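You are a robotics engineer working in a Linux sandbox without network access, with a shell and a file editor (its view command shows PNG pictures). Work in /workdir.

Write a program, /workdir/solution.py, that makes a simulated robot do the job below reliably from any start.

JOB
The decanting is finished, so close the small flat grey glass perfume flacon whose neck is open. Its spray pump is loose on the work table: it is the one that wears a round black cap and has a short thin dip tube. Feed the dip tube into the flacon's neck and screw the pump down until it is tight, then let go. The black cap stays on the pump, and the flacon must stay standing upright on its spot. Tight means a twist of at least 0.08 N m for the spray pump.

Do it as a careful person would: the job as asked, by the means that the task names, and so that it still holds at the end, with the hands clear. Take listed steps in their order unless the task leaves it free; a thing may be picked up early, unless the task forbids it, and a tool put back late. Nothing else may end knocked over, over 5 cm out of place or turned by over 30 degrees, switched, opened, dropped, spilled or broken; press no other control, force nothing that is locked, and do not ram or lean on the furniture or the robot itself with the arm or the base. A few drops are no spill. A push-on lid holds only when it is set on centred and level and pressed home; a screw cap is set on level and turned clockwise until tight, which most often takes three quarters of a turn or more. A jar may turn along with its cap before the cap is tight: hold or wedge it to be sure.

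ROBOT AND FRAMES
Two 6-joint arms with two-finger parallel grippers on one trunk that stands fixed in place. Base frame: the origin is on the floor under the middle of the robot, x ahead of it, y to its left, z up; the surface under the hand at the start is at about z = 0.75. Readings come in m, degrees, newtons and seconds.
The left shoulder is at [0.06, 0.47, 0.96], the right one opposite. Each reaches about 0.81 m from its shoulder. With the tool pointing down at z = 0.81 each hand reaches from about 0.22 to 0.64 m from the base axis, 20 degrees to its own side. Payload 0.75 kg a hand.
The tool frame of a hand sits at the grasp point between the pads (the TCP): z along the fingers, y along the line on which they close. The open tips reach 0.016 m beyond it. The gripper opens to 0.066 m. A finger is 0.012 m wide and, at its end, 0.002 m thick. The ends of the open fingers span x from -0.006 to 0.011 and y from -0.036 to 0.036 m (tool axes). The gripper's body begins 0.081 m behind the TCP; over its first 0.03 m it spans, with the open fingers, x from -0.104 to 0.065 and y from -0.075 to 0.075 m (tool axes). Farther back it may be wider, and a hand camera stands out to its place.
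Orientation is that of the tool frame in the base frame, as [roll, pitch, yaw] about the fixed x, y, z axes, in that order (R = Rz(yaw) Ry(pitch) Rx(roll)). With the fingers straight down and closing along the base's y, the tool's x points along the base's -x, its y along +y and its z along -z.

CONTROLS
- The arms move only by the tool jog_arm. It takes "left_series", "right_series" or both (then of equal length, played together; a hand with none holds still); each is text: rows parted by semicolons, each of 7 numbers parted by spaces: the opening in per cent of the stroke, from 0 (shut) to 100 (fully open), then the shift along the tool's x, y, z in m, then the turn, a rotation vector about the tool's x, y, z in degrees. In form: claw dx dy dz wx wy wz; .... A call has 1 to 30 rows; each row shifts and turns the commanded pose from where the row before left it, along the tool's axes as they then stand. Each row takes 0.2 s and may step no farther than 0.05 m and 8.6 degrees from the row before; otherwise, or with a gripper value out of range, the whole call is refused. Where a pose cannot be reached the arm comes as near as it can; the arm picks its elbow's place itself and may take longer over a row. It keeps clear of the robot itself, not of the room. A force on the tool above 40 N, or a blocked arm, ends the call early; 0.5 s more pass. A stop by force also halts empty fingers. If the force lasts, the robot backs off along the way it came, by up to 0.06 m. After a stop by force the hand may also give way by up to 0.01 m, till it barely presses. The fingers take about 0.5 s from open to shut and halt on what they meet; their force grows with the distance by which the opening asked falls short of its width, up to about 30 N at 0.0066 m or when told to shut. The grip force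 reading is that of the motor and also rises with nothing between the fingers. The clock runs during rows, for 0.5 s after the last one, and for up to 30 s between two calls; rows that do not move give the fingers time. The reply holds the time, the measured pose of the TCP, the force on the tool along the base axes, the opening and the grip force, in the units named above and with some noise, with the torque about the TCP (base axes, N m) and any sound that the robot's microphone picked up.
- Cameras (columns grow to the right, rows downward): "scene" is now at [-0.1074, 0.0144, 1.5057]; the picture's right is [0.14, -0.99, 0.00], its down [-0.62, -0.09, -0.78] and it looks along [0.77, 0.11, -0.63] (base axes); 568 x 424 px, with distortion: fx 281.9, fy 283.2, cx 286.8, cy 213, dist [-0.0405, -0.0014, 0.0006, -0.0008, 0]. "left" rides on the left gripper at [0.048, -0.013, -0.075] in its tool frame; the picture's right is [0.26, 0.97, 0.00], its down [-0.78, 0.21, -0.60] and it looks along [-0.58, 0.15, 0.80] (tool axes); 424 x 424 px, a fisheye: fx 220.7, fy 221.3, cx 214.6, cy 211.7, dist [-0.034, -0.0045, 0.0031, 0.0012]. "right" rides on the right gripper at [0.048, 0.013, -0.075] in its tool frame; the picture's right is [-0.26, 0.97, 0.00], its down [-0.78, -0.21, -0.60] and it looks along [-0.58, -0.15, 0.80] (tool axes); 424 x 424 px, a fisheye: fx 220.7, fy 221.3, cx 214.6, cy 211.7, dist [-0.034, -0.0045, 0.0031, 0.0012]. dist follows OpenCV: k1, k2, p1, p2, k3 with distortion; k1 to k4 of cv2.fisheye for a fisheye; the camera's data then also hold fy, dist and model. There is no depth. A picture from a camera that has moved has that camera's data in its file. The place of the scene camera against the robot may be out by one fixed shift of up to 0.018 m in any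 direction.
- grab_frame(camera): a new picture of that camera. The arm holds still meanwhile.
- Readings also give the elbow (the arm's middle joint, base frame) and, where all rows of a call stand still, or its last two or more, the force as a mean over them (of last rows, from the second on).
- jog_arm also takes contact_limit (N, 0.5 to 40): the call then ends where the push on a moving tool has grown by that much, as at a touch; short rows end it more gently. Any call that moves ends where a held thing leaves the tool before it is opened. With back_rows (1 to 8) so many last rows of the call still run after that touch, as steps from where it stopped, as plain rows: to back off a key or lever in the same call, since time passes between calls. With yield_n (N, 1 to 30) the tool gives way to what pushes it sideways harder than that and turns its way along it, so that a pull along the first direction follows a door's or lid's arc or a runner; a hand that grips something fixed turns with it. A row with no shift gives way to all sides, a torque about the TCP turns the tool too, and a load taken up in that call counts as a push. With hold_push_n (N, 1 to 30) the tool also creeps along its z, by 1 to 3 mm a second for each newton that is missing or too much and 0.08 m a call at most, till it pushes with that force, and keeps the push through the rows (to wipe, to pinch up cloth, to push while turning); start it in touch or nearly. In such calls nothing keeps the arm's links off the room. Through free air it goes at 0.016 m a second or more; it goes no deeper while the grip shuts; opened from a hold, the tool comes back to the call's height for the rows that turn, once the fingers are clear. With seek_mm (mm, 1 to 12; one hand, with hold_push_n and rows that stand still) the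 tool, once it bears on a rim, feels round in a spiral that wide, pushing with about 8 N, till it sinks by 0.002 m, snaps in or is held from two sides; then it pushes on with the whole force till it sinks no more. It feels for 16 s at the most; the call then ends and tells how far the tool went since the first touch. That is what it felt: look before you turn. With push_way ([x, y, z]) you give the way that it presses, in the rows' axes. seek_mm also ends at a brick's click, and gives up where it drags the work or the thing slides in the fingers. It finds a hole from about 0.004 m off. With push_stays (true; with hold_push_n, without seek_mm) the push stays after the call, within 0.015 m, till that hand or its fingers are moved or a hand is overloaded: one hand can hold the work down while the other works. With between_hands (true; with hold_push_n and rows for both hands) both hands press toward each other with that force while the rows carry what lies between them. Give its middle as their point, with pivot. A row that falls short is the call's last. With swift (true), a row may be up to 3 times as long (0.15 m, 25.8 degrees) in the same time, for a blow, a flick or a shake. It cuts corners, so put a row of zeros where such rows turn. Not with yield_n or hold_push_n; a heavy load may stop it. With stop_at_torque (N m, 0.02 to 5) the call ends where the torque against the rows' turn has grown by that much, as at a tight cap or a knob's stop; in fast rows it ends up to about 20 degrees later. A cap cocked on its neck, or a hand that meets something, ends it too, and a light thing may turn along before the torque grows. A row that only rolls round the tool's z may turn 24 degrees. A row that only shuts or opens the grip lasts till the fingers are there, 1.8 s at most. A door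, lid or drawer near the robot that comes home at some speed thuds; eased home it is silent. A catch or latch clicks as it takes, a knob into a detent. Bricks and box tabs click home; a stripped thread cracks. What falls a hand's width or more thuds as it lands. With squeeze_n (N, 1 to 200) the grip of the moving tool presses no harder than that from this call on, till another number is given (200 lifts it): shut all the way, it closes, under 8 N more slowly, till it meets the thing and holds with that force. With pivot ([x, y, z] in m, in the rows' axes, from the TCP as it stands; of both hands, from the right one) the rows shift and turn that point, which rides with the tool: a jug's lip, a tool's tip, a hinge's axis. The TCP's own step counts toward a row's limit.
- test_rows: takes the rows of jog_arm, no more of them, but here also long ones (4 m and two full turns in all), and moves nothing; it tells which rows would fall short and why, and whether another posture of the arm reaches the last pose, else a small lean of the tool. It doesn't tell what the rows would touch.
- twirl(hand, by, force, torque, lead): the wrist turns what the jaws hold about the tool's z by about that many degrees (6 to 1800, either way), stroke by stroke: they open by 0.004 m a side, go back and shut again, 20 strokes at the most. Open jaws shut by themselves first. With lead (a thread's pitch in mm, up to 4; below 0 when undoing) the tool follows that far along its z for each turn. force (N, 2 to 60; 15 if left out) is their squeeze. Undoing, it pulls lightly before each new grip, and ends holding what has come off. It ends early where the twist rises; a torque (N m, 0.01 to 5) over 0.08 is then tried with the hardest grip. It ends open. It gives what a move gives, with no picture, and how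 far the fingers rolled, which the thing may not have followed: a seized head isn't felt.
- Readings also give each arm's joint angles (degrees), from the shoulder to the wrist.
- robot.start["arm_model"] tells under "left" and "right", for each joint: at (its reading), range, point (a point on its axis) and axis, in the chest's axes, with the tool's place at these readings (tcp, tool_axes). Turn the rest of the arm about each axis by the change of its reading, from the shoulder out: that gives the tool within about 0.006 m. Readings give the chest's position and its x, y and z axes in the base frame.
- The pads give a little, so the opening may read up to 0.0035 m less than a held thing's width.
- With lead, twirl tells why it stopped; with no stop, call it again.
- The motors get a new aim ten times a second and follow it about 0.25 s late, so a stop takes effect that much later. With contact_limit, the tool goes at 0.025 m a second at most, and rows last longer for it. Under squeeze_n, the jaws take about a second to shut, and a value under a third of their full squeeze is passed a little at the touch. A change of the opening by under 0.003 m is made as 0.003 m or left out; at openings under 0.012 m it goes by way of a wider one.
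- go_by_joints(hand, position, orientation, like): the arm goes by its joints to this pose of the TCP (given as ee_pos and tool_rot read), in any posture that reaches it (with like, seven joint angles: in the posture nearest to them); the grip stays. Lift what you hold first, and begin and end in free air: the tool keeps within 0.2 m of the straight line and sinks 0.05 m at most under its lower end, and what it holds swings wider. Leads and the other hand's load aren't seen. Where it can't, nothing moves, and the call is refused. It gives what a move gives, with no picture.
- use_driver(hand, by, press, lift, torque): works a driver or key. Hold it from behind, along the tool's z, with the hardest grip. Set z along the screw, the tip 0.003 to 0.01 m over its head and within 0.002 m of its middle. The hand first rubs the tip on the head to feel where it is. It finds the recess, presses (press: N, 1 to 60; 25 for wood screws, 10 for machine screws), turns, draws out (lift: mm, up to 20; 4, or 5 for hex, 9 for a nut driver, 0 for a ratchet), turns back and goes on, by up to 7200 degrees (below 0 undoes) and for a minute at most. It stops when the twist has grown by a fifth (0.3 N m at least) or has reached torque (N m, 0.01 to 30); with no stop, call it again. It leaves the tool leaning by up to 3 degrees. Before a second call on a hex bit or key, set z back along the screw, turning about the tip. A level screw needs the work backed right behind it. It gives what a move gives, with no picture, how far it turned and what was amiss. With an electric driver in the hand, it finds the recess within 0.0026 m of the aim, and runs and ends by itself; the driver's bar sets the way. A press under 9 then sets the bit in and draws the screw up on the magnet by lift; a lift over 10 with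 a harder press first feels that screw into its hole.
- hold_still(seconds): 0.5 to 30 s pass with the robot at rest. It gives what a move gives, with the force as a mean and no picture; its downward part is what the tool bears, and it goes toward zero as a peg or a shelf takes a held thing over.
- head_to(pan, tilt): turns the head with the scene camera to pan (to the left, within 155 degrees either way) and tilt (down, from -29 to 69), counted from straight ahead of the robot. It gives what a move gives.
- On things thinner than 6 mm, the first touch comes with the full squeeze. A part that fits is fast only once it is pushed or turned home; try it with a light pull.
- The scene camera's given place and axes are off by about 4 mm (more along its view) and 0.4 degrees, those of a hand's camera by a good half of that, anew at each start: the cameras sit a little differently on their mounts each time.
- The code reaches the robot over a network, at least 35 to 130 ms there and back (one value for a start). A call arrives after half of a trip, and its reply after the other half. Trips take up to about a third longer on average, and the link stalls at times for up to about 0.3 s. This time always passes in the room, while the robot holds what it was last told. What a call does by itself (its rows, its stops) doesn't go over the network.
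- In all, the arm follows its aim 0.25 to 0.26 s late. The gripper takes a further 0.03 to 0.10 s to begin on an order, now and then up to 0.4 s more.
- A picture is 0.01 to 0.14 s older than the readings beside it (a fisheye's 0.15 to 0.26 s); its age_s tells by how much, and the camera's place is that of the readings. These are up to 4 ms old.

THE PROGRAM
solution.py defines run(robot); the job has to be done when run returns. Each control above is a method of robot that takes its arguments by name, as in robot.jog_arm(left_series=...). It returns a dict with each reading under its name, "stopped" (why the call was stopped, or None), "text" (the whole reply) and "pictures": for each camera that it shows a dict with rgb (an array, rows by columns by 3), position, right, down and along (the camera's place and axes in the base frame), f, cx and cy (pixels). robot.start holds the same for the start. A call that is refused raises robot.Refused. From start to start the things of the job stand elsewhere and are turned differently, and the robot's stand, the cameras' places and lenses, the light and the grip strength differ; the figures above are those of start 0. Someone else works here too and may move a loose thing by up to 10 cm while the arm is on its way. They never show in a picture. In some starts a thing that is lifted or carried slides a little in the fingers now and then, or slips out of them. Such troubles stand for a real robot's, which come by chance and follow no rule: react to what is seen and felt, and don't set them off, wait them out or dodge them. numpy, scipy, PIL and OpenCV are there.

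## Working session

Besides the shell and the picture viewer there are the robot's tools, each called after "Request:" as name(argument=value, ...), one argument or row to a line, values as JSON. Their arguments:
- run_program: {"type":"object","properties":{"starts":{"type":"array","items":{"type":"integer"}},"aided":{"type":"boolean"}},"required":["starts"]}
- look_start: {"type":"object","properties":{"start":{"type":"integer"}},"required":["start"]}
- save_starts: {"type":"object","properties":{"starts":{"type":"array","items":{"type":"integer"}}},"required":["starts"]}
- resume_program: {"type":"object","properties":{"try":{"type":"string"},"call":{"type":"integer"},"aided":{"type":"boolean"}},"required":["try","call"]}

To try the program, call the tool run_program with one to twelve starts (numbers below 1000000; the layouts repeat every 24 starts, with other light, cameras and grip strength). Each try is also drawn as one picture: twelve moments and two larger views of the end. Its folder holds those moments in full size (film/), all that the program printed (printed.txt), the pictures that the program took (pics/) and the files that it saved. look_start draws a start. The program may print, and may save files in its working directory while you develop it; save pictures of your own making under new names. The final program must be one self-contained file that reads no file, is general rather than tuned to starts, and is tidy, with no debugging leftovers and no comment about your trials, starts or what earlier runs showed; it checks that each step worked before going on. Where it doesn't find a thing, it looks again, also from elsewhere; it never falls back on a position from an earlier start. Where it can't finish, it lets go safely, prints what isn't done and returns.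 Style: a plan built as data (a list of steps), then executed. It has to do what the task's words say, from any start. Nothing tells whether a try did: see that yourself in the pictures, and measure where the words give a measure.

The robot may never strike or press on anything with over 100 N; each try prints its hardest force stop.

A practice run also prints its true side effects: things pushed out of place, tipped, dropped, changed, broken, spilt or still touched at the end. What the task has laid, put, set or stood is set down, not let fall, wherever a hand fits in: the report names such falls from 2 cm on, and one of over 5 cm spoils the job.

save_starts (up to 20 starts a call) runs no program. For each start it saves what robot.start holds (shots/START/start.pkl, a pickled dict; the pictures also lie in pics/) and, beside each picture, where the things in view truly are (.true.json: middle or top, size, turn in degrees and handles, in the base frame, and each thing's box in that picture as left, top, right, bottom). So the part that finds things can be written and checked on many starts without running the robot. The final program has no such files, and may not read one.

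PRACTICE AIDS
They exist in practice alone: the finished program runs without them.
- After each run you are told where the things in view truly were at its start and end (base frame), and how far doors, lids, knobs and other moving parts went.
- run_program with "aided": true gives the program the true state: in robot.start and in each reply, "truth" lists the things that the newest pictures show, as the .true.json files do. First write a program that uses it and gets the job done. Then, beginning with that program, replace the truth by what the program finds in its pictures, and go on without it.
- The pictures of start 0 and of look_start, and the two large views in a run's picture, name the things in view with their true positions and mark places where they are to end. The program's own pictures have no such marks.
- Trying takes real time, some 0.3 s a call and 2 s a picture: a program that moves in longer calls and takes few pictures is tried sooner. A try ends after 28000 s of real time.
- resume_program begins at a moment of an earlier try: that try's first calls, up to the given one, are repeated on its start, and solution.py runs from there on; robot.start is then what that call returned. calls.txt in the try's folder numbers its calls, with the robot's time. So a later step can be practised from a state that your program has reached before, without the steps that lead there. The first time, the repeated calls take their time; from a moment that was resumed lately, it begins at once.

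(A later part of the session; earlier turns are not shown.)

```bash
cd /workdir; cat src/d_planning.py src/h_plan.py; cat dev/aid.py
```

```text
# ---------------------------------------------------------------- planning

DECK_EDGE, DECK_TOP = 0.22, 0.795       # the robot's own platform
CLUTTER_TOP = 0.93                      # whatever is not bare wood may stand this high
MAT_BORDER, OVERHANG = 0.03, 0.02       # ahead it begins with a flat mat; at the sides rims may jut out
GLARE = 40                              # looking this way, the lamp's reflection hides the white tube
PAD = np.array([0.001, 0.0, 0.009])     # where the cap's middle lies between the fingers
PICK_OPENING = 0.036
HOVER = 0.075                           # this far over a grip the hand clears the flacon
FEED_SLANT = 35                         # the lean of the grip that can stand the pump upright

# Balls that cover a finger (outward from the pad, along z, radius) and the rest of a hand (x, y, z, radius).
FINGER_BALLS = np.array([[0.002, 0.010, 0.006], [0.005, -0.002, 0.008], [0.007, -0.017, 0.011],
                         [0.011, -0.036, 0.016], [0.015, -0.060, 0.022]])
HAND_BALLS = np.array([[0, y, -0.097, 0.024] for y in (-0.055, -0.02, 0.02, 0.055)] + [
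    [0.048, 0, -0.090, 0.022], [-0.05, 0, -0.115, 0.025], [-0.083, 0, -0.105, 0.028],
    [0, 0, -0.14, 0.04], [0, 0, -0.2, 0.045]])
TIP_CORNERS = np.array(list(product((-0.006, 0.011), (-0.02, 0.02), (0.016,))))
FINGERTIPS = 4                          # so many of the balls come first and may reach the table


def balls(arm, joints, opening, load=None):
    """Centres and radii of balls that cover an arm, the wider the less sure their place is."""
    place, axes, elbow, wrist = arm.linkage.posture(joints)
    half = max(opening / 2, CAP_RADIUS)
    hand = np.vstack([[[0.002, side * (half + y), z, r] for y, z, r in FINGER_BALLS for side in (1, -1)],
                      HAND_BALLS])
    if load:
        hand = np.vstack([hand, [*load.place, CAP_HALF], [*(load.place + TUBE_END * load.axes[:, 2]), 0.002]])
    centres = place[..., None, :] + hand[:, :3] @ np.swapaxes(axes, -1, -2)
    forearm = wrist[..., None, :] + np.linspace(0.25, 1, 4)[:, None] * (elbow - wrist)[..., None, :]
    radii = hand[:, 3] + np.minimum(0.05 * length(hand[:, :3]), 0.008)
    return np.concatenate([centres, forearm], -2), np.r_[radii, [0.05] * 4]


def gap_between(first, second):
    """The least gap between two sets of balls."""
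    distances = length(first[0][..., :, None, :] - second[0][..., None, :, :])
    return (distances - first[1][:, None] - second[1]).min((-1, -2))


def shortfall(value, wanted, scale):
    return (np.maximum(wanted - value, 0) / scale) ** 2


class Table:
    """What stands in the arms' way: the clutter round the bare wood, the robot's deck and the flacon."""

    def __init__(self, view):
        self.flacon = None
        self.chart(view)

    def chart(self, view):
        grid = table_map((0.4, 0.0), (0.45, 0.6), TABLE)
        wood = cv2.morphologyEx(np.uint8(view.wood(view.project(grid)) > 0.2), cv2.MORPH_OPEN, disc(0.008))
        bare = cv2.morphologyEx(wood, cv2.MORPH_CLOSE, np.ones_like(disc(0.045))) | (grid[..., 0] < DECK_EDGE + 0.04)
        inside, outside = (cv2.distanceTransform(np.uint8(m), cv2.DIST_L2, 5) for m in (bare, 1 - bare))
        self.corner, self.free = grid[0, 0, :2], (inside - outside) * MAP_STEP

    def room(self, points):
        """The level distance to the nearest clutter."""
        cells = np.clip((points[..., :2] - self.corner) / MAP_STEP, 0, np.array(self.free.shape) - 1).astype(int)
        return self.free[cells[..., 0], cells[..., 1]]

    def from_flacon(self, points):
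        half = np.array([FLACON_HALF_WIDTH, FLACON_HALF_DEPTH])
        local = (points - self.flacon.place) @ about("z", azimuth(self.flacon.axes[:, 0]))
        aside = np.maximum(np.abs(local[..., :2]) - half, 0)
        return np.hypot(length(aside), np.maximum(points[..., 2] - TABLE - FLACON_HEIGHT + 0.006, 0))

    def gap(self, cover, flacon=True):
        """The least gap between a set of balls and anything that stands here."""
        centres, radii = cover
        x, z = centres[..., 0], centres[..., 2]
        room = self.room(centres) + np.interp(np.abs(centres[..., 1]), (0.2, 0.25), (MAT_BORDER, -OVERHANG))
        gaps = [np.where(np.arange(len(radii)) < FINGERTIPS, 1.0, z - TABLE),
                np.hypot(np.maximum(x - DECK_EDGE, 0), np.maximum(z - DECK_TOP, 0)),
                np.hypot(np.maximum(room, 0), np.maximum(z - CLUTTER_TOP, 0))]
        if flacon and self.flacon:
            gaps.append(self.from_flacon(centres))
        return (np.min(gaps, 0) - radii).min(-1)

    def cost(self, arm, places, axes, opening, rise=0.0, flacon=True):
        """How awkward tool poses are, together with the poses `rise` above them; infinite where they cannot be."""
        total = 0
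        for height in {0.0, rise / 2, rise}:
            joints = arm.linkage.joints(places + height * UP, axes)
            slack, gap = arm.linkage.slack(joints), self.gap(balls(arm, joints, opening), flacon)
            here = (shortfall(slack, 12, 8) + shortfall(joints[..., 4], 28, 12)
                    + shortfall(gap, 0.02, 0.008) + shortfall(gap, 0.007, 0.002))
            total = np.maximum(total, np.where((slack > 0) & (gap > -0.003), here, np.inf))
        return total


def lowest_tip(axes):
    """How far the lowest fingertip lies over the tool's origin."""
    return (TIP_CORNERS @ axes[..., 2, :, None])[..., 0].min(-1)


def grip_pose(cap, tube, slant, spin, roll=0.0):
    """Tool poses that take a lying pump by its cap, slanted toward the tube and rolled about it."""
    axes = about("z", tube) @ about("x", roll) @ leaning(0.0, slant, spin)
    places = cap - axes @ PAD
    lowest = lowest_tip(axes) - axes[..., 2, :] @ PAD + CAP_RADIUS
    return places + axes[..., 2] * (np.maximum(0.0015 - lowest, 0) / axes[..., 2, 2])[..., None], axes


def feed_pose(mouth, toward, height):
    """Tool poses that hold the pump upright with the cap's middle this far over the mouth."""
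    axes = leaning(toward, 90.0 - FEED_SLANT)
    return mouth + height * UP - axes @ PAD, axes


def screw_place(cap, axes):
    """Where the tool grips the upright cap, high enough to keep the fingertips off the flacon."""
    return cap + 0.003 * UP - axes @ PAD


class Stroke:
    """A clockwise turn of the tool about the upright cap, corrected by how the hand's camera sees the cap along it."""

    def __init__(self, first, span):
        self.first, self.span = first, span
        self.caps, self.leans = {}, []
        self.tilt, self.pull = np.eye(3), np.zeros(3)
        self.drift = np.zeros(3)        # how far the flacon has been dragged from its spot

    def axes(self, share):
        return self.tilt @ about("z", -self.span * np.asarray(share)) @ self.first

    def share(self, arm):
        twist = self.tilt.T @ arm.axes @ self.first.T @ about("z", self.span / 2)
        return 0.5 - turn_vector(twist)[2] / self.span

    def learn(self, share, eye, cap):
        """Take in a sighting of the cap; only its lean across the line of sight is trusted."""
        across = unit(np.cross(UP, cap.place - eye))
        self.caps[share] = cap.place
        self.leans.append((across[:2], across @ cap.axes[:, 2]))
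        sides, leans = map(np.array, zip(*self.leans))
        lean = np.linalg.solve(sides.T @ sides + 0.05 * np.eye(2), sides.T @ leans)
        self.tilt = turn(np.degrees(np.cross(UP, np.r_[lean, 1.0])))

    def shift(self, way):
        self.caps = {share: place + way for share, place in self.caps.items()}
        self.drift = self.drift + way * LEVEL

    def renew(self, cap):
        """Begin at the cap's new place, and from now on pull against the way that it was dragged."""
        dragged = cap - self.caps[0.0]
        self.shift(dragged)
        self.pull = np.clip(self.pull - 0.9 * dragged, -0.007, 0.007) * LEVEL

    def pose(self, share):
        curve = np.polyfit(list(self.caps), list(self.caps.values()), 2)
        axes = self.axes(share)
        return screw_place(np.power.outer(share, [2, 1, 0]) @ curve, axes), axes

    def path(self, arm):
        """The joints along the stroke, a step for each row, beginning where the tool is."""
        shares = np.linspace(0, 1, 1 + round(self.span / 14))
        places, axes = self.pose(shares)
        joints = arm.linkage.joints(places + np.outer(shares, self.pull), axes)
        return joints[1:] - joints[0] + arm.joints


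def viewpoints(arm, target):
    """Tool poses that have the target in the part of the hand's picture beyond the fingers, and the lines of sight."""
    toward, lean, spin, distance = choices(range(0, 360, 15), range(0, 81, 10), (0, 180), (0.13, 0.16, 0.2, 0.25))
    axes = leaning(toward, lean, spin)
    sight = unit([0.033, 0, 0.016] - arm.camera) * distance[:, None]
    return target - apply(axes, arm.camera + sight), axes, apply(axes, sight)


def elevation(sight):
    return np.degrees(np.arcsin(-unit(sight)[..., 2]))


def dazzle(sight):
    """How much a line of sight runs into the glare on the table."""
    return shortfall(np.hypot(wrap(azimuth(sight) - GLARE), 0.7 * (elevation(sight) - 25)), 45, 10)


def cheapest(costs, what):
    if not np.isfinite(np.min(costs)):
        raise Setback(f"there is no room or reach to {what}")
    return np.unravel_index(np.argmin(costs), np.shape(costs))


def route(table, arm, other, goal):
    """Joint corners of the shortest way to a goal that stays high and clear of the table's things and the other arm."""
    def exits(joints):
        place, axes, _, _ = arm.linkage.posture(joints)
        options = [joints - [0, lift, 0, 0, 0, 0] for lift in (0, 5, 12, 22, 35)]
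        options += list(arm.linkage.joints(place + np.outer([0.06, 0.12], 0.5 * UP - axes[:, 2]), axes))
        return [q for q in options if q is options[0] or (arm.linkage.slack(q) > -9 and np.abs(q - joints).max() < 50)]

    start, others = arm.joints, balls(other, other.joints, other.opening, other.load)
    ways = []
    for out, back in product(exits(start), exits(goal)):
        corners = np.array([start, out, back, goal])
        path = np.vstack([np.linspace(a, b, n) for a, b, n in zip(corners, corners[1:], (5, 30, 5))])
        cover = balls(arm, path, arm.opening, arm.load)
        lowest = (cover[0][..., 2] - cover[1]).min(-1) - TABLE - FLACON_HEIGHT
        gaps = np.array([table.gap(cover), gap_between(cover, others), lowest])
        wanted = np.minimum(np.minimum(gaps[:, :1], gaps[:, -1:]) - 0.002, 0.025)
        lack = np.maximum(wanted - gaps, 0).max()
        ways.append((1e4 * lack + np.abs(np.diff(corners, axis=0)).max(1).sum(), lack, corners[1:]))
    _, lack, corners = min(ways, key=lambda way: way[0])
    if lack > 0.015:
        raise Setback(f"the {arm.side} arm has no clear way")
    return corners


# ---------------------------------------------------------------- the plan

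Step = namedtuple("Step", "aim action when")

PLAN = [
    Step("raise the hands", Job.back_off, {LOST, AWKWARD, CARRIED, HANDY, HELD, SUNK, ON_NECK, TIGHT}),
    Step("look at the neck", Job.inspect_neck, {LOST, ON_NECK, TIGHT}),
    Step("find the flacon", Job.find_flacon, {LOST, CARRIED, HELD}),
    Step("find the pump", Job.find_pump, {LOST}),
    Step("take the pump to move it", Job.take_to_move, {AWKWARD}),
    Step("lay the pump within reach", Job.lay_down, {CARRIED}),
    Step("take the pump to feed it", Job.take_to_feed, {HANDY}),
    Step("hold the pump over the neck", Job.come_over_neck, {HELD}),
    Step("aim the tube at the mouth", Job.aim_tube, {HELD}),
    Step("feed the tube into the neck", Job.feed_tube, {HELD}),
    Step("sink the pump onto the neck", Job.sink_housing, {HELD}),
    Step("leave the pump on the neck", Job.leave_pump, {SUNK}),
    Step("bring the fingers round the cap", Job.learn_stroke, {ON_NECK}),
    Step("screw the pump down", Job.run_down, {ON_NECK}),
    Step("let go", Job.back_off, {TIGHT}),
    Step("look at the closed flacon", Job.check_closed, {TIGHT}),
]
RETREAT = [
    PLAN[0],
    Step("put the pump down", Job.lay_down, {CARRIED, HELD}),
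    Step("take the hands away", Job.park_both, {LOST, AWKWARD, HANDY, ON_NECK, TIGHT}),
]
ROUNDS = 10


def execute(job, steps):
    """Do those of the steps that the state of the job calls for, up to the first setback."""
    try:
        for step in steps:
            if job.state in step.when:
                print(step.aim)
                step.action(job)
    except Setback as setback:
        print("setback:", setback)


def run(robot):
    job = Job(robot)
    for _ in range(ROUNDS):
        execute(job, PLAN)
        if job.state == DONE:
            print("done: the pump is tight on the flacon")
            return
    execute(job, RETREAT)
    print(f"not done: the pump is {job.state}")


# ======== development wrapper
import pickle, traceback, sys
np.set_printoptions(precision=4, suppress=True, linewidth=170)
LOG = []; STATE = {'n': 0, 'truth': {}, 'time': 0}
NAMES = {'small perfume flacon': 'F', 'round flacon cap': 'C', 'spray pump': 'P'}
def _mm(v): return np.round(np.asarray(v) * 1000, 1)
_call = Link.call
def call(self, control, **a):
    r = _call(self, control, **a); STATE['n'] += 1; STATE['time'] = self.readings.get('time')
    T = {}
    for t in r.get('truth') or []:
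        if t['name'] in NAMES:
            k = NAMES[t['name']]
            if k == 'P':
                c = [x for x in r['truth'] if x['name'] == 'round flacon cap']
                if not c or length(np.array(c[0]['centre']) - t['centre']) > 0.035: continue
            T[k] = (np.array(t['centre']), t['yaw'], t['tilt'])
    if control == 'grab_frame':
        STATE['truth'] = T
        for p in r['pictures'].values(): p['n'] = STATE['n']; p['cam'] = a['camera']; p['truth'] = T; p['boxes'] = {NAMES[t['name']]: t.get('box') for t in r.get('truth') or [] if NAMES.get(t['name']) in T and length(np.array(t['centre']) - T[NAMES[t['name']]][0]) < 1e-6}
        print('  [%d t=%.0f] %s' % (STATE['n'], STATE['time'], a['camera']), ' '.join('%s%s y%.0f t%.0f' % (k, _mm(v[0]).astype(int), v[1], v[2]) for k, v in sorted(T.items())))
    elif r.get('stopped') or r.get('sound'): print('  [%d] stop' % STATE['n'], r.get('stopped'), r.get('sound'))
    return r
Link.call = call
def _kind(score): return 'flacon' if score in (body_score, open_score) else 'closed' if score is closed_score else 'pump'
_refine = refine
def refine(score, view, guess, *a, **k):
    s = _refine(score, view, guess, *a, **k); kind = _kind(score); T = view.picture.get('truth', {})
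    t = T.get('F' if kind != 'pump' else 'C'); e = _mm(s.place - t[0] - (0.026 * UP if kind != 'pump' else 0)) if t else None
    if not STATE.get('seek'): print('      %s %.2f moved %s err %s ax %s' % (kind, s.score, _mm(s.place - guess.place), e, s.axes[:, 2].round(2)), 'yaw %.0f' % wrap(azimuth(s.axes[:, 0]) - t[1], 180) if t and kind != 'pump' else '')
    if not STATE.get('seek'): LOG.append(dict(op='refine', kind=kind, n=view.picture.get('n'), guess=tuple(guess), args=a, kw=getattr(score, 'keywords', {}), out=tuple(s), step=STATE.get('step')))
    return s
_seek = seek
def seek(score, view, guess, *a, **k):
    STATE['seek'] = True; s = _seek(score, view, guess, *a, **k); STATE['seek'] = False; kind = _kind(score); T = view.picture.get('truth', {})
    t = T.get('F' if kind != 'pump' else 'C'); e = _mm(s.place - t[0] - (0.026 * UP if kind != 'pump' else 0)) if t else None
    print('      seek %s %.2f moved %s err %s ax %s' % (kind, s.score, _mm(s.place - guess.place), e, s.axes[:, 2].round(2)))
    LOG.append(dict(op='seek', kind=kind, n=view.picture.get('n'), guess=tuple(guess), args=a, out=tuple(s), step=STATE.get('step')))
    return s
PICS = {}
def _logged(f, kind):
    def g(view, centre, half):
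        r = f(view, centre, half); s = r[0]
        print('      search %s %.2f/%.2f %s az %.0f' % (kind, s.score, r[1].score if len(r) > 1 else 0, _mm(s.place), azimuth(s.axes[:, 0 if kind == 'flacon' else 2])))
        LOG.append(dict(op='search', kind=kind, n=view.picture.get('n'), args=(centre, half), out=tuple(s), step=STATE.get('step')))
        return r
    return g
search_pump, search_flacon = _logged(search_pump, 'pump'), _logged(search_flacon, 'flacon')
_view = View.__init__
def _init(self, picture, hand=None):
    _view(self, picture, hand); picture['hand'] = hand; PICS[picture.get('n', 0)] = picture
View.__init__ = _init
def _trace(cls, name, show):
    f = getattr(cls, name)
    def g(self, *a, **k):
        r = f(self, *a, **k); print('   ', name, show(self, r, *a)); return r
    setattr(cls, name, g)
_trace(Job, 'plan_carry', lambda s, r: (round(r[0], 1), r[1].side, [int(x) for x in r[2]]))
_trace(Job, 'plan_feed_grip', lambda s, r: (round(r[0], 1), r[1].side))
_trace(Job, 'plan_feed', lambda s, r: (r[0], r[1].round(3), r[2][:, 2].round(2), r[2][:, 0].round(2)))
_trace(Arm, 'shut', lambda s, r, f: (s.side, float(s.read('gripper_width')), float(s.read('grip_force')), s.place, s.read('ft_force')))
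_sight_mouth = Job.sight_mouth
def sight_mouth(self, shown):
    n0 = len(LOG); r = _sight_mouth(self, shown)
    T = STATE['truth']; out = '    sight_mouth way %s tube %s' % (_mm(r[0]), r[1].round(3)); true = None
    if len(T) == 3:
        true = T['F'][0] + 0.026 * UP - T['C'][0], unit(T['P'][0] - T['C'][0])
        out += ' TRUE %s %s t%s ERR %s' % (_mm(true[0]), true[1].round(2), T['C'][2], _mm(r[0] - true[0]))
    LOG.append(dict(op='mouth', n=STATE['n'], first=n0, shown=shown, out=r, true=true)); print(out)
    return (true[0], r[1]) if CHEAT and true else r
Job.sight_mouth = sight_mouth
_trace(Job, 'plan_stroke', lambda s, r: (r[0].side, r[1].span, r[1].first[:, 2].round(2), r[1].first[:, 0].round(2)))
_trace(Stroke, 'learn', lambda s, r, *a: 'lean %.1f tilt %s' % (np.degrees(s.leans[-1][1]), turn_vector(s.tilt).round(1)))
_trace(Job, 'twist', lambda s, r, *a: 'turned %.0f %s' % (s.turned, np.round(r, 2)))
_trace(Job, 'come_round', lambda s, r, *a: '%.1f' % r)
_trace(Job, 'capped', lambda s, r, v, *a: '%s cap %.2f body %.2f' % (r, mark(capped_score, v, *s.table.flacon[:2]), mark(body_score, v, *s.table.flacon[:2])))
_trace(Arm, 'move', lambda s, r, p, *a: '%s to %s miss %s F %s call %d' % (s.side, _mm(p), _mm(s.place - p), s.read('ft_force').round(0), STATE['n']) if not STATE.get('lower') else '\b')
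_lower = Arm.lower
def lower(self, *a, **k):
    STATE['lower'] = True; out = sys.stdout; sys.stdout = open('/dev/null', 'w'); z = self.place[2]
    try: r = _lower(self, *a, **k)
    finally: STATE['lower'] = False; sys.stdout = out
    print('    lower', r, 'by %.1f' % ((z - self.place[2]) * 1e3), _mm(self.place), self.read('ft_force').round(0), 'call', STATE['n']); return r
Arm.lower = lower
def _pushy(name):
    f = getattr(Arm, name)
    def g(self, *a, **k):
        F = self.read('ft_force').round(0); z = _mm(self.place); r = f(self, *a, **k); print('   ', name, z, F, '->', _mm(self.place), self.read('ft_force').round(0), 'strain', self.strain.round(1), 'call', STATE['n'])
        if name == 'bear_along':
            T = [self.read('ft_torque')]
            for _ in range(EXTRA): self.command([], rest=1); T.append(self.read('ft_torque'))
            LOG.append(dict(op='bear', n=STATE['n'], T=np.array(T), F=self.read('ft_force'), axes=self.axes, place=self.place, joints=self.joints, strain=self.strain, rows=len(a[0]), grip=float(self.read('grip_force')), side=self.side))
        if PEEK and name == 'bear_along': self.link.call('grab_frame', camera=self.side)
        return r
    setattr(Arm, name, g)
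_pushy('relax'); _pushy('bear_along')
_command = Arm.command
def command(self, aims, *a, **k):
    before = (self.aim.copy(), self.joints, self.place, self.strain); r = _command(self, aims, *a, **k)
    LOG.append(dict(op='cmd', n=STATE['n'], side=self.side, before=before, aim=self.aim.copy(), joints=self.joints, place=self.place, strain=self.strain, bias=self.bias.copy(), F=self.read('ft_force'), text=self.link.readings.get('text', '')[:200]))
    return r
Arm.command = command
def _marked(step):
    def action(job):
        if STATE['n'] > 900: raise SystemExit('too many calls')
        STATE['step'] = step.aim; print('== call', STATE['n'], 't', STATE['time']); return step.action(job)
    return step._replace(action=action)
PLAN[:] = [_marked(s) for s in PLAN]
_run = run
def run(robot):
    out = sys.stdout; sys.stdout = open('debug.txt', 'w')
    try:
        if robot.start['time'] > 1: resume(robot)
        _run(robot)
    except BaseException: traceback.print_exc(file=sys.stdout)
    finally:
        pickle.dump((LOG, PICS), open('log.pkl', 'wb')); sys.stdout.close(); sys.stdout = out
        print(''.join(open('debug.txt').readlines()[-1:])[:200])

def resume(robot):
    aims = {}; print(robot.start.keys())
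    if 'arm_model' not in robot.start: robot.start['arm_model'] = pickle.load(open('/workdir/shots/0/start.pkl', 'rb'))['arm_model']
    for side in ('left', 'right'):
        place = np.array(robot.start[side + '_ee_pos']) + 0.02 * UP; rot = robot.start[side + '_tool_rot']
        r = robot.go_by_joints(hand=side, position=list(place), orientation=list(rot), like=list(robot.start[side + '_joint angles'])); robot.start.update(r)
        aims[side] = Linkage(robot.start, side).joints(place, Rotation.from_euler('xyz', rot, degrees=True).as_matrix())
    robot.start['pictures'] = {'scene': robot.grab_frame(camera='scene')['pictures']['scene']}
    _init = Job.__init__
    def init(self, robot):
        _init(self, robot); self.state = ON_NECK
        for arm in self.arms: arm.aim = aims[arm.side]; print(arm.side, 'strain', arm.strain)
        F = [t for t in robot.grab_frame(camera='left')['truth'] + robot.grab_frame(camera='right')['truth'] if t['name'] == 'small perfume flacon'][0]
        self.table.flacon = Sight(np.array(F['centre']) + 0.026 * UP + [0.004, -0.004, 0], about('z', F['yaw']), 1)
        self.feeds = [0]
    Job.__init__ = init
EXTRA = 0; CHEAT = False; PEEK = False
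```

```bash
cd /workdir; cat src/b_vision.py
```

```text
# ---------------------------------------------------------------- vision

CAP_SHAPE = np.vstack([ring(CAP_RADIUS, -CAP_HALF), ring(CAP_RADIUS, CAP_HALF - 0.0005)])
PUMP_SHAPE = np.vstack([CAP_SHAPE, ring(0.001, TUBE_END, 6)])
BODY_SHAPE = np.vstack([slab(FLACON_HALF_WIDTH, FLACON_HALF_DEPTH, 0.003, 0.001 - FLACON_HEIGHT),
                        slab(FLACON_HALF_WIDTH, FLACON_HALF_DEPTH, 0.003, -0.0115),
                        slab(0.0235, 0.009, 0.0025, -0.0075)])
NECK_SHAPE = np.vstack([ring(0.0048, 0), ring(0.0048, -0.007)])

# How glass looks across its outline: stations in mm, from the inside outward, and what each step from one to the
# next counts if it begins greyer than the last station, grows brighter, changes its tint or changes its brightness.
Profile = namedtuple("Profile", "shape count stations weights")
BODY = Profile(BODY_SHAPE, 64, [-3.5, -1.8, -0.6, 0.6, 1.8, 3.2, 5.5],
               [[0.13, 0.17, 0.10, -0.07, -0.19, -0.21],
                [-0.06, 0.09, 0.04, 0.04, -0.01, 0.03],
                [0.02, 0.15, 0.34, 0.17, -0.06, -0.29],
                [0.03, 0.05, 0.17, 0.11, -0.13, -0.17]])
NECK = Profile(NECK_SHAPE, 32, [-2.0, -0.8, 0.8, 2.0, 3.5],
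               [[0.11, 0.03, -0.04, -0.02],
                [-0.05, 0.26, 0.18, -0.13],
                [-0.06, 0.14, 0.14, -0.03],
                [-0.11, 0.14, 0.18, -0.11]])
LAYERS = {"red": (1, 0, 0), "blue": (0, 0, 1), "light": (0.33, 0.34, 0.33),
          "pale": (-1, 0, 1), "grey": (-2, 2.6, -0.6)}
MAP_STEP = 0.002
SPINS = np.outer(range(-20, 21, 10), UP)
PUMP_SURE, FLACON_SURE = 0.7, 0.35      # the least scores that count anywhere on the table
PUMP_SEEN, FLACON_SEEN = 0.55, 0.6      # and those that confirm a thing where it is expected
CAP_SEEN, BODY_SEEN = 0.4, 0.28

Sight = namedtuple("Sight", "place axes score")
NOTHING = Sight(np.array([0.4, 0.0, TABLE]), np.eye(3), 0.0)


def ranked(sights):
    return sorted([*sights, NOTHING], key=lambda sight: -sight.score)


class View:
    """One picture, the camera that took it and, for a hand's camera, that hand's pose and opening."""

    def __init__(self, picture, hand=None):
        self.picture, self.hand = picture, hand
        self.eye = np.array(picture["position"], float)
        u, _, v = np.linalg.svd(np.column_stack([picture[k] for k in ("right", "down", "along")]))
        self.axes = u @ v
        self.layers = {}
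        tints, light = self.layer("grey", 1.5), self.layer("light", 1.5)
        wooden = (tints < -0.2) & (tints > -0.9) & (light > 4)
        self.wood_tint, self.wood_light = (np.median(tints[wooden]), np.median(light[wooden])) if wooden.any() else (-0.4, 4.8)

    def pixel_at(self, point):
        """The size of a pixel, in metres, at a point."""
        return length(point - self.eye) / self.picture["f"]

    def at_height(self, sight, z):
        """A sighting slid along its line of sight to a known height."""
        ray = sight.place - self.eye
        return sight._replace(place=self.eye + ray * (z - self.eye[2]) / ray[2])

    def project(self, points):
        x, y, z = np.moveaxis((points - self.eye) @ self.axes, -1, 0)
        p, k = self.picture, self.picture["dist"]
        if p["model"] == "fisheye":
            r = np.hypot(x, y) + 1e-12
            t = np.arctan2(r, z)
            gain = t * np.polyval([k[3], k[2], k[1], k[0], 1], t * t) / r
            u, v = x * gain, y * gain
        else:
            x, y = x / z, y / z
            r2 = x * x + y * y
            gain = np.polyval([k[4], k[1], k[0], 1], r2)
            u = x * gain + 2 * k[2] * x * y + k[3] * (r2 + 2 * x * x)
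            v = y * gain + 2 * k[3] * x * y + k[2] * (r2 + 2 * y * y)
        return np.stack([u * p["f"] + p["cx"], v * p["fy"] + p["cy"]], -1)

    def shows(self, points):
        """Whether the lines of sight to these points lie in the picture and pass the hand's own fingers."""
        pixels, size = self.project(points), np.array(self.picture["rgb"].shape[1::-1])
        shown = ((pixels > 3) & (pixels < size - 4)).all(-1)
        if self.hand:
            place, axes, opening = self.hand
            shown &= length(pixels - [self.picture["cx"], self.picture["cy"]]) < 1.02 * self.picture["f"]
            eye, rays = (self.eye - place) @ axes, (points - self.eye) @ axes
            for face in (0.012, 0.007, 0.002, -0.003, -0.008):
                hit = eye + rays * (face - eye[0]) / np.minimum(rays[..., :1], -1e-6)
                shown &= (hit[..., 2] > 0.019) | ((np.abs(hit[..., 1]) < opening / 2 - 0.001) & (hit[..., 2] > -0.055))
        return shown

    def layer(self, name, blur):
        """One mix of the logarithms of the colours."""
        if (name, blur) not in self.layers:
            logs = np.log(cv2.GaussianBlur(np.float32(self.picture["rgb"]), (0, 0), blur) + 10)
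            self.layers[name, blur] = logs @ np.float32(LAYERS[name])
        return self.layers[name, blur]

    def at(self, name, blur, pixels):
        return cv2.remap(self.layer(name, blur), np.float32(pixels), None,
                         cv2.INTER_LINEAR, borderMode=cv2.BORDER_REPLICATE)

    def greyness(self, blur, pixels):
        """About 0 on the table's wood, 1 on what is black, grey or white, and -1 on what is red."""
        return np.clip(1.25 * (1 - self.at("grey", blur, pixels) / self.wood_tint), -1, 1)

    def wood(self, pixels):
        return np.clip(4 * (0.85 - np.abs(self.greyness(1.0, pixels))), 0, 1)

    def glass(self, pixels, wood=0.0, full=1.0):
        """From 0 on wood of the given greyness to 1 on what is greyer by `full` without being dark."""
        bright = np.clip(4 * (self.at("light", 1.0, pixels) - self.wood_light + 0.75), 0, 1)
        return np.clip((self.greyness(1.0, pixels) - wood) / full, 0, 1) * bright

    def across(self, points, normals, places, axes):
        """Pixels of a model's points for many poses, their normals in the picture, and weights for their mean."""
        pixels = self.project(places[:, None] + points @ axes.transpose(0, 2, 1))
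        steps = self.project(places[0] + (points + 1e-4 * normals) @ axes[0].T) - pixels[0]
        shown = self.shows(places[0] + (points + 0.001 * normals) @ axes[0].T)
        return pixels, unit(steps), shown / max(shown.sum(), 0.7 * len(shown))


def outline(shape, eye, count):
    """Points and outward normals on the silhouette of a convex shape."""
    centre = shape.mean(0)
    seen = (shape - eye) @ frame(centre - eye, np.array([0.31, 0.52, 0.79]))
    flat = seen[:, :2] / seen[:, 2:]
    first = cv2.convexHull(np.float32(flat), returnPoints=False).ravel()
    second = np.roll(first, -1)
    run = np.r_[0, np.cumsum(length(flat[second] - flat[first]))]
    where = np.interp((np.arange(count) + 0.5) / count * run[-1], run, np.arange(len(run)))
    a, b = shape[first[where.astype(int)]], shape[second[where.astype(int)]]
    points = a + (b - a) * (where % 1)[:, None]
    normals = unit(np.cross(b - a, points - eye))
    return points, normals * np.sign(((points - centre) * normals).sum(1, keepdims=True))


def cap_score(view, places, axes, width):
    """How much darker the picture is on the cap's wall than beside it; the glossy top may have any shade."""
    def steps(points, normals):
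        pixels, normals, weights = view.across(points, normals, places, axes)
        outer, inner = pixels + normals * width, pixels - normals * width
        red, blue = (view.at(name, 0.6 * width, outer) - view.at(name, 0.6 * width, inner) for name in ("red", "blue"))
        return red, np.maximum(np.abs(red), np.abs(red - blue)), weights

    eye = (view.eye - places[0]) @ axes[0]
    points, normals = outline(CAP_SHAPE, eye, 64)
    darker, other, weights = steps(points, normals)
    on_top = (points[:, 2] < 1e-6 - CAP_HALF) & (eye[2] < -CAP_HALF)
    marks = np.where(on_top, 0.75 * np.tanh(other / 0.5), np.tanh(darker / 0.5))
    if on_top.any():
        near = points[on_top] * [-1, -1, 1]
        facing = near[:, :2] @ eye[:2] > CAP_RADIUS ** 2
        marks[:, on_top] += 0.6 * facing * np.tanh(steps(near, normals[on_top])[0] / 0.5)
    return marks @ weights


def tube_ridge(view, places, axes, width, stations):
    """How much whiter the picture is on the pump's axis than beside it, at these stations."""
    eye = (view.eye - places[0]) @ axes[0]
    pixels, normals, _ = view.across(np.outer(stations, UP), unit(np.cross(UP, eye)), places, axes)
    aside = normals * (width + 0.0012 / view.pixel_at(places[0]))
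    ridge = 0
    for name in ("blue", "pale"):
        on, left, right = (view.at(name, 0.6 * width, pixels + s) for s in (0, aside, -aside))
        ridge = ridge + on - np.maximum(left, right)
    return ridge


def pump_score(view, places, axes, width, shown=TUBE_END):
    """A black cap with a white tube, of which so much, counted from the cap's middle, is in the open."""
    score = cap_score(view, places, axes, width)
    stations = np.linspace(HOUSING_END - 0.002, TUBE_END - 0.002, 14)
    if shown > stations[1]:
        ridge = tube_ridge(view, places, axes, width, stations[stations < shown])
        score = score + 0.6 * np.tanh(ridge / 0.3).mean(1)
    if shown >= TUBE_END:
        ends = tube_ridge(view, places, axes, width, TUBE_END + width * view.pixel_at(places[0]) * np.array([-1, 1, 2]))
        score = score + 0.15 * np.tanh((ends[:, 0] - np.maximum(ends[:, 1:].max(1), 0)) / 0.6)
    return score


def glass_score(view, places, axes, width):
    """How well the flacon's silhouette parts grey glass from brown wood of a like brightness."""
    eye = (view.eye - places[0]) @ axes[0]
    pixels, normals, weights = view.across(*outline(BODY_SHAPE, eye, 96), places, axes)
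    blur = 0.6 * width
    outer, inner = pixels + normals * width, pixels - normals * width
    grey = view.greyness(blur, inner) - np.maximum(view.greyness(blur, outer), -0.15)
    step = np.abs(view.at("light", blur, inner) - view.at("light", blur, outer))
    return (np.tanh(grey / 0.5) * np.clip(2 - step / 0.5, 0, 1)) @ weights


def profile_score(profile, view, places, axes, width):
    """How well a close picture follows the profile of a glass part's outline."""
    eye, scale = (view.eye - places[0]) @ axes[0], max(1.0, width / 1.5)
    pixels, normals, weights = view.across(*outline(profile.shape, eye, profile.count), places, axes)
    stations = np.array(profile.stations) * 0.001 * scale / view.pixel_at(places[0] + profile.shape.mean(0))
    pixels = np.float32(pixels)[:, :, None] + np.float32(normals[:, None] * stations[:, None])
    grey, light = (view.at(name, blur * scale, pixels.reshape(len(places), -1, 2)).reshape(pixels.shape[:3])
                   for name, blur in (("grey", 1.0), ("light", 0.7)))
    tint = grey / np.float32(view.wood_tint)
    outer = np.minimum(tint[..., -1:], 1.12)
    greyer = np.tanh((outer - tint[..., :-1]) / (0.45 * np.maximum(outer, 0.35))) * np.clip(outer / 0.2, 0, 1)
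    brighter = np.tanh(np.diff(light) / 0.12)
    marks = np.concatenate([greyer, brighter, np.tanh(np.abs(np.diff(tint)) / 0.2), np.abs(brighter)], -1)
    return marks @ np.float32(profile.weights).ravel() @ weights


def body_score(view, places, axes, width):
    return profile_score(BODY, view, places, axes, width)


def open_score(view, places, axes, width):
    """The flacon with its bare neck."""
    return body_score(view, places, axes, width) + profile_score(NECK, view, places, axes, width)


def capped_score(view, places, axes, width):
    """A cap that stands on the neck of a flacon."""
    return cap_score(view, places + SEATED * axes[..., 2], axes * [1, -1, -1], width)


def closed_score(view, places, axes, width):
    return capped_score(view, places, axes, width) + body_score(view, places, axes, width)


def mark(score, view, place, axes, width=1.5):
    return float(score(view, place[None], axes[None], width)[0])


def fit(score, view, guess, moves, doubt, widths, count):
    """Refine a pose by cross-entropy search, judging edges over so many pixels in each round.

    Each row of `moves` is a shift and a turn that span the search at first; `doubt` tells for
    each of them how many times as far the guess may plausibly be off."""
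    random = np.random.default_rng(0)
    mean, cover = np.zeros(6), np.eye(6)
    for width in widths:
        tries = mean + random.standard_normal((count, 6)) @ np.linalg.cholesky(cover + 1e-9 * np.eye(6)).T
        tries[0] = mean
        shifts, turns = np.hsplit(tries @ moves, 2)
        marks = score(view, guess.place + shifts, turn(turns) @ guess.axes, width)
        marks = marks - 0.004 * ((tries / doubt) ** 2).sum(1)
        best = tries[np.argsort(-marks)[:count // 10]] - mean
        mean, cover = mean + best.mean(0), 0.3 * cover + 0.7 * best.T @ best / len(best)
    place, axes = guess.place + mean @ moves[:, :3], turn(mean @ moves[:, 3:]) @ guess.axes
    return Sight(place, axes, mark(score, view, place, axes, widths[-1]))


def refine(score, view, guess, shift, lean, spin=0.0, depth=0.0, pitch=0.0):
    """Fit a thing that is known to about `shift` metres across the line of sight and `depth` along it.

    In degrees, it may `lean` sideways, `pitch` toward the camera and `spin` about the vertical."""
    across, upward, along = frame(guess.place - view.eye, UP).T
    moves = block_diag([shift * across, shift * upward, depth * along],
                       [lean * np.cross(across, UP), pitch * across, spin * UP])
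    first = max(1.5, 0.8 * shift / view.pixel_at(guess.place))
    widths = np.round(2 * np.geomspace(first, 1.5, 4)) / 2
    return fit(score, view, guess, moves, 1, [*np.repeat(widths, 3), 1.5, 1.5], 240)


def track(score, view, before, play):
    """A thing within `play` metres of where it was before, unless it has plainly shifted."""
    same, shifted = refine(score, view, before, play, 1000 * play, 1000 * play), refine(score, view, before, 0.003, 3, 3)
    return shifted if shifted.score > same.score + 0.1 else same


def offsets(reach, step=0.0028):
    """A grid of offsets within a circle, the nearest first."""
    grid = choices(*[np.arange(-(reach // step), reach // step + 1) * step] * 2).T
    return grid[np.argsort(length(grid))][:np.sum(length(grid) <= reach)]


def scan(score, view, places, axes):
    """The best of these places for a thing that is turned this way, judged roughly."""
    width = max(1.0, round(0.005 / view.pixel_at(places[0])) / 2)
    marks = score(view, places, np.broadcast_to(axes, (len(places), 3, 3)), width)
    return Sight(places[np.argmax(marks)], axes, marks.max())


def seek(score, view, guess, reach, turns):
    """Fit a thing that may be `reach` off across the line of sight, and turned by any of these rotation vectors."""
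    places = guess.place + offsets(reach) @ frame(guess.place - view.eye, UP).T[:2]
    starts = [scan(score, view, places, axes) for axes in turn(turns) @ guess.axes]
    return ranked(refine(score, view, start, 0.003, 2, spin=3, depth=0.004, pitch=2)
                  for start in [guess, *ranked(starts)[:min(3, len(starts))]])[0]


def seek_closed(view, guess, reach, tilt=np.eye(3), lean=3):
    """The flacon with the cap on its neck, within reach of a guess and turned any way; None if it is not there."""
    for spins in (SPINS, np.outer(range(-90, 90, 10), UP)):
        flacon = seek(closed_score, view, guess._replace(axes=tilt @ about("z", azimuth(guess.axes[:, 0]))), reach, spins)
        flacon = flacon._replace(axes=tilt @ about("z", azimuth(flacon.axes[:, 0])))
        flacon = refine(closed_score, view, flacon, 0.0015, lean, spin=3, depth=0.005, pitch=lean)
        if mark(capped_score, view, *flacon[:2]) > CAP_SEEN and mark(body_score, view, *flacon[:2]) > BODY_SEEN:
            return flacon
    return None


def table_map(centre, half, z):
    x, y = (np.arange(c - h, c + h, MAP_STEP) for c, h in zip(centre, np.broadcast_to(half, 2)))
    return np.stack([*np.meshgrid(x, y, indexing="ij"), np.full((len(x), len(y)), z)], -1)


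def disc(radius):
    return cv2.getStructuringElement(cv2.MORPH_ELLIPSE, (2 * int(radius / MAP_STEP) + 1,) * 2)


def share(view, measure, points):
    """The mean of a measure over those of the points that the picture shows."""
    shown = view.shows(points)
    return float((measure(view.project(points)) * shown).sum() / max(shown.sum(), 0.6 * shown.size))


def blobs(view, grid, values, size):
    """Places of a map where a patch stands out from the bare wood round it, the plainest first."""
    shown = view.shows(grid)
    values = np.where(shown, values, np.median(values[shown]) if shown.any() else 0)
    values = cv2.GaussianBlur(np.float32(values), (0, 0), 0.003 / MAP_STEP)
    stands = cv2.morphologyEx(values, cv2.MORPH_TOPHAT, disc(size))
    stands = cv2.GaussianBlur(stands, (0, 0), 0.3 * size / MAP_STEP)
    peaks = (stands == cv2.dilate(stands, disc(0.6 * size))) & (stands > 0.05)
    marks = [height * share(view, view.wood, spot + ring(1.5 * size, 0, 48)[None]) ** 2
             for spot, height in zip(grid[peaks], stands[peaks])]
    return grid[peaks][np.argsort(marks)[::-1][:5]]


def search(score, shape, view, spots, poses):
    """Fits of a thing that rests on bare wood at one of the spots, turned like one of the poses."""
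    found, sag = [], 0.006 if view.hand else 0.001
    for spot in spots:
        pixel = view.pixel_at(spot)
        widths = [max(1.0, round(2 * w / pixel) / 2) for w in (0.0025, 0.0016, 0.001)]
        starts = ranked(scan(score, view, spot + offsets(0.015) @ np.eye(3)[:2], axes) for axes in poses)
        sight = ranked(fit(score, view, start, np.diag([0.002, 0.002, sag, 0, 0, 5]), [4, 4, 1, 1, 1, 4],
                           np.repeat(widths, 3), 120) for start in starts[:3])[0]
        points, normals = outline(shape, (view.eye - sight.place) @ sight.axes, 48)
        around = sight.place + (points + max(0.006, 3.5 * pixel) * normals)[None] @ sight.axes.T
        found.append(sight._replace(score=sight.score * min(1, 1.3 * share(view, view.wood, around)) ** 2))
    return found


def search_pump(view, centre, half):
    """Sightings of the lying pump within a window on the table, the best first."""
    grid = table_map(centre, half, TABLE + CAP_RADIUS)
    spots = blobs(view, grid, -view.at("red", 0.6, view.project(grid)), 0.02)
    poses = [frame(heading(a), UP) for a in np.arange(0, 360, 7.5)]
    return ranked(view.at_height(sight, TABLE + CAP_RADIUS) for sight in search(pump_score, PUMP_SHAPE, view, spots, poses))


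def search_flacon(view, centre, half):
    """Sightings of the standing flacon within a window on the table, the best first."""
    grid = table_map(centre, np.add(half, 0.03), TABLE + FLACON_HEIGHT / 2)
    spots = blobs(view, grid, view.glass(view.project(grid)), 0.035) + UP * FLACON_HEIGHT / 2
    poses = about("z", range(0, 180, 12))
    found = []
    for sight in search(glass_score, BODY_SHAPE, view, spots, poses):
        points, _ = outline(BODY_SHAPE, (view.eye - sight.place) @ sight.axes, 48)
        rings = points.mean(0) + (points - points.mean(0)) * np.array([1.3, 0.3, 0.6, 0.8])[:, None, None]
        rings = sight.place + rings @ sight.axes.T
        wood = max(0, np.percentile(view.greyness(1.0, view.project(rings[:1])), 35))
        glassy = share(view, partial(view.glass, wood=wood, full=0.35), rings[1:])
        whole = min(1, 1.3 * view.shows(rings).mean())
        found.append(sight._replace(score=sight.score * min(1, 1.1 * glassy) ** 3 * whole ** 2))
    return ranked(view.at_height(sight, TABLE + FLACON_HEIGHT) for sight in found)


def search_any_flacon(view, centre, half):
    """The same where the cap may stand on its neck and hide much of it."""
    sights = search_flacon(view, centre, half)
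    closed = view.hand and sights[0].score > 0.1 and seek_closed(view, sights[0], 0.01)
    return [closed] if closed else sights
```

```bash
cd /workdir; sed -n 125,175p runs/048_start29/debug.txt | cut -c1-200; grep -n "setback" runs/048_start29/debug.txt; cat dev/exp11.py; cat t_s.py t_pics.py t_z.py
```

```text
== call 104 t 160.3
      search pump 0.95/0.27 [552.1  27.  761. ] az 71
      search pump 0.32/0.20 [ 545.1 -417.5  761. ] az -83
  [107 t=170] left C[544  38 760] y-18 t90 F[ 419 -123  776] y-173 t0 P[551  62 760] y-18 t90
      search pump 1.14/0.37 [533.4  31.2 761. ] az 70
    plan_feed_grip (np.float64(inf), 'left')
take the pump to move it
== call 107 t 170.2
    plan_carry (np.float64(3.0), 'right', [35, 0, -8])
  [110 t=180] right C[544  38 760] y-18 t90 F[ 419 -123  776] y-173 t0 P[551  62 760] y-18 t90
      search pump 0.79/0.19 [546.4  41.1 761. ] az 74
      pump 0.79 moved [ 2.8  4.  -5.3] err [ 5.2  7.  -4.3] ax [0.27 0.96 0.  ] 
      search flacon 0.12/0.10 [554.5  36.7 802. ] az 85
    plan_carry (np.float64(3.6), 'left', [-25, 180, -16])
  [113 t=189] left C[544  38 760] y-18 t90 F[ 419 -123  776] y-173 t0 P[551  62 760] y-18 t90
      search pump 1.17/0.69 [547.2  26.8 761. ] az 71
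      pump 1.17 moved [-0.2  2.6  3.3] err [ 3.  -8.6  4.3] ax [0.32 0.95 0.  ] 
      search flacon 0.44/0.03 [ 426.1 -148.8  802. ] az 66
    plan_carry (np.float64(3.4), 'right', [40, 0, -8])
  [116 t=198] right C[544  38 760] y-18 t90 F[ 419 -123  776] y-173 t0 P[551  62 760] y-18 t90
      search pump 0.62/0.20 [545.4  20.2 761. ] az 73
      search pump 0.62/0.19 [545.4  20.2 761. ] az 73
setback: the pump is not where it was seen
raise the hands
== call 116 t 198.3
    move right to [542.3  19.7 885. ] miss [ 0.  -0.9  1.7] F [-3. -2. -9.] call 117
look at the neck
== call 117 t 201.3
find the flacon
== call 117 t 201.3
  [120 t=206] scene F[ 419 -123  776] y-173 t0
      search flacon 0.63/0.24 [ 428.2 -135.1  802. ] az 4
  [122 t=210] right C[544  38 760] y-18 t90 F[ 419 -123  776] y-173 t0 P[551  62 760] y-18 t90
      search flacon 0.62/0.04 [ 421.5 -122.   802. ] az 10
find the pump
== call 122 t 209.7
      search pump 0.84/0.37 [552.4  26.  761. ] az 71
      search pump 0.33/0.23 [ 539.6 -417.1  761. ] az -85
  [125 t=220] left C[544  38 760] y-18 t90 F[ 419 -123  776] y-173 t0 P[551  62 760] y-18 t90
      search pump 1.13/0.33 [533.6  30.8 761. ] az 70
    plan_feed_grip (np.float64(inf), 'left')
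take the pump to move it
== call 125 t 219.6
    plan_carry (np.float64(3.0), 'right', [35, 0, -8])
  [128 t=230] right C[544  38 760] y-18 t90 F[ 419 -123  776] y-173 t0 P[551  62 760] y-18 t90
      search pump 0.60/0.19 [544.4  15.5 761. ] az 74
      search pump 0.60/0.23 [544.4  15.5 761. ] az 74
setback: the pump is not where it was seen
raise the hands
== call 128 t 229.8
    move right to [529.9  23.4 885. ] miss [-0.7  0.3  1.3] F [-2. -3. -9.] call 129
41:setback: the right arm was stopped: stopped in row 5 (right hand): the held thing left the tool; the commanded pose is now the measured one
85:setback: the pump has slipped out of the fingers
112:setback: the pump is not where it was seen
147:setback: the pump is not where it was seen
172:setback: the pump is not where it was seen
207:setback: the pump is not where it was seen
242:setback: the pump is not where it was seen
277:setback: the pump is not where it was seen
302:setback: the pump is not where it was seen
337:setback: the pump is not where it was seen

def lift_test(job):
    arm = job.arm; job.grip_cap(); start = arm.place; arm.view()
    arm.move(start + 0.012 * UP); arm.view(); t = STATE['truth']
    print('TEST lifted', _mm(arm.place - start), 'LATCHED' if t['C'][0][2] - t['F'][0][2] < 0.038 else 'OFF', t['C'][0][2], t['F'][0][2])
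    arm.move(start); job.release_cap()
PLAN.insert([s.aim for s in PLAN].index('let go'), _marked(Step('lift test', lift_test, {TIGHT})))
"per-stroke summary: t_s.py 032_start50 ..."
import sys,re,glob,pickle,numpy as np
np.set_printoptions(precision=2,suppress=True,linewidth=200,floatmode='fixed',sign=' ')
for d in sorted(sum([glob.glob(f'runs/{a}*') for a in sys.argv[1:]],[])):
    t=open(f'{d}/debug.txt').read(); L,P=pickle.load(open(f'{d}/log.pkl','rb'))
    B=[e for e in L if e['op']=='bear']
    print(d[5:], *['\n   '+re.sub(' +',' ',l.strip())[:100] for l in t[t.find('bring the fingers'):].splitlines() if re.match('setback|TEST',l)][:6])
    pics=sorted(n for n in P if 'C' in P[n].get('truth',{}) and 'F' in P[n]['truth'])
    groups=[]
    for e in B:
        if e['rows']==0: groups.append([])
        groups[-1].append(e)
    tot=0
    for k,g in enumerate(groups):
        a=P[max(n for n in pics if n<g[0]['n'])]['truth']; later=[n for n in pics if n>g[-1]['n']]
        if not later: continue
        b=P[min(later)]['truth']; c=(a['C'][1]-b['C'][1]+60)%360-60; f=(a['F'][1]-b['F'][1]+60)%360-60; tot+=c-f
        if k==0: print('   %s lean %.0f grip %.0f'%(g[0]['side'],np.degrees(np.arccos(-g[0]['axes'][2,2])),g[0]['grip']))
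        print('   cap %3d fl %3d tot %3d z%d'%(c,f,tot,b['C'][0][2]*1e3+.5),'mv',((b['F'][0]-a['F'][0])*1e3).round().astype(int)[:2],'T',np.array([100*e['T'].mean(0)@e['axes'][:,2] for e in g]).round().astype(int),'Fz',np.array([e['F'][2] for e in g]).round().astype(int),'dz %.0f'%((g[-1]['place'][2]-g[0]['place'][2])*1e3))
"whole pictures: t_pics.py run:n1,n2 ..."
from tools import *
import sys
ims=[]
for a in sys.argv[1:]:
    run,k=a.split(':'); L,P=pickle.load(open(f'runs/{run}/log.pkl','rb'))
    for n in map(int,k.split(',')): ims.append(label(cv2.resize(P[n]['rgb'],(426,318) if P[n]['rgb'].shape[1]>500 else (426,426))[:426].copy() if P[n]['rgb'].shape[1]<500 else np.vstack([cv2.resize(P[n]['rgb'],(426,318)),np.zeros((108,426,3),np.uint8)]),'%s %d'%(run,n)))
mont(ims,min(3,len(ims)),1)
"zoom on the true cap: t_z.py run:n1,n2 [half]"
from tools import *
import sys
exec(source('ab'))
ims=[]; half=0.05; N=300
for a in sys.argv[1:]:
    if ':' not in a: half=float(a); continue
    run,k=a.split(':'); L,P=pickle.load(open(f'runs/{run}/log.pkl','rb'))
    for n in map(int,k.split(',')):
        v=View(P[n],P[n].get('hand')); T=P[n]['truth']; Pc=(T.get('C') or T['F'])[0]-0.015*UP
        al=unit(Pc-v.eye); r=unit(np.cross(al,UP)); d=np.cross(al,r); gg=np.linspace(-half,half,N)
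        im=cv2.remap(v.picture['rgb'],np.float32(v.project(Pc+gg[None,:,None]*r+gg[:,None,None]*d)),None,cv2.INTER_CUBIC)
        ims.append(label(np.uint8(255*(im/255.)**0.6),'%s %d %s z%.0f'%(run,n,P[n]['cam'][0],T['C'][0][2]*1e3 if 'C' in T else 0)))
mont(ims,min(4,len(ims)),1)
```

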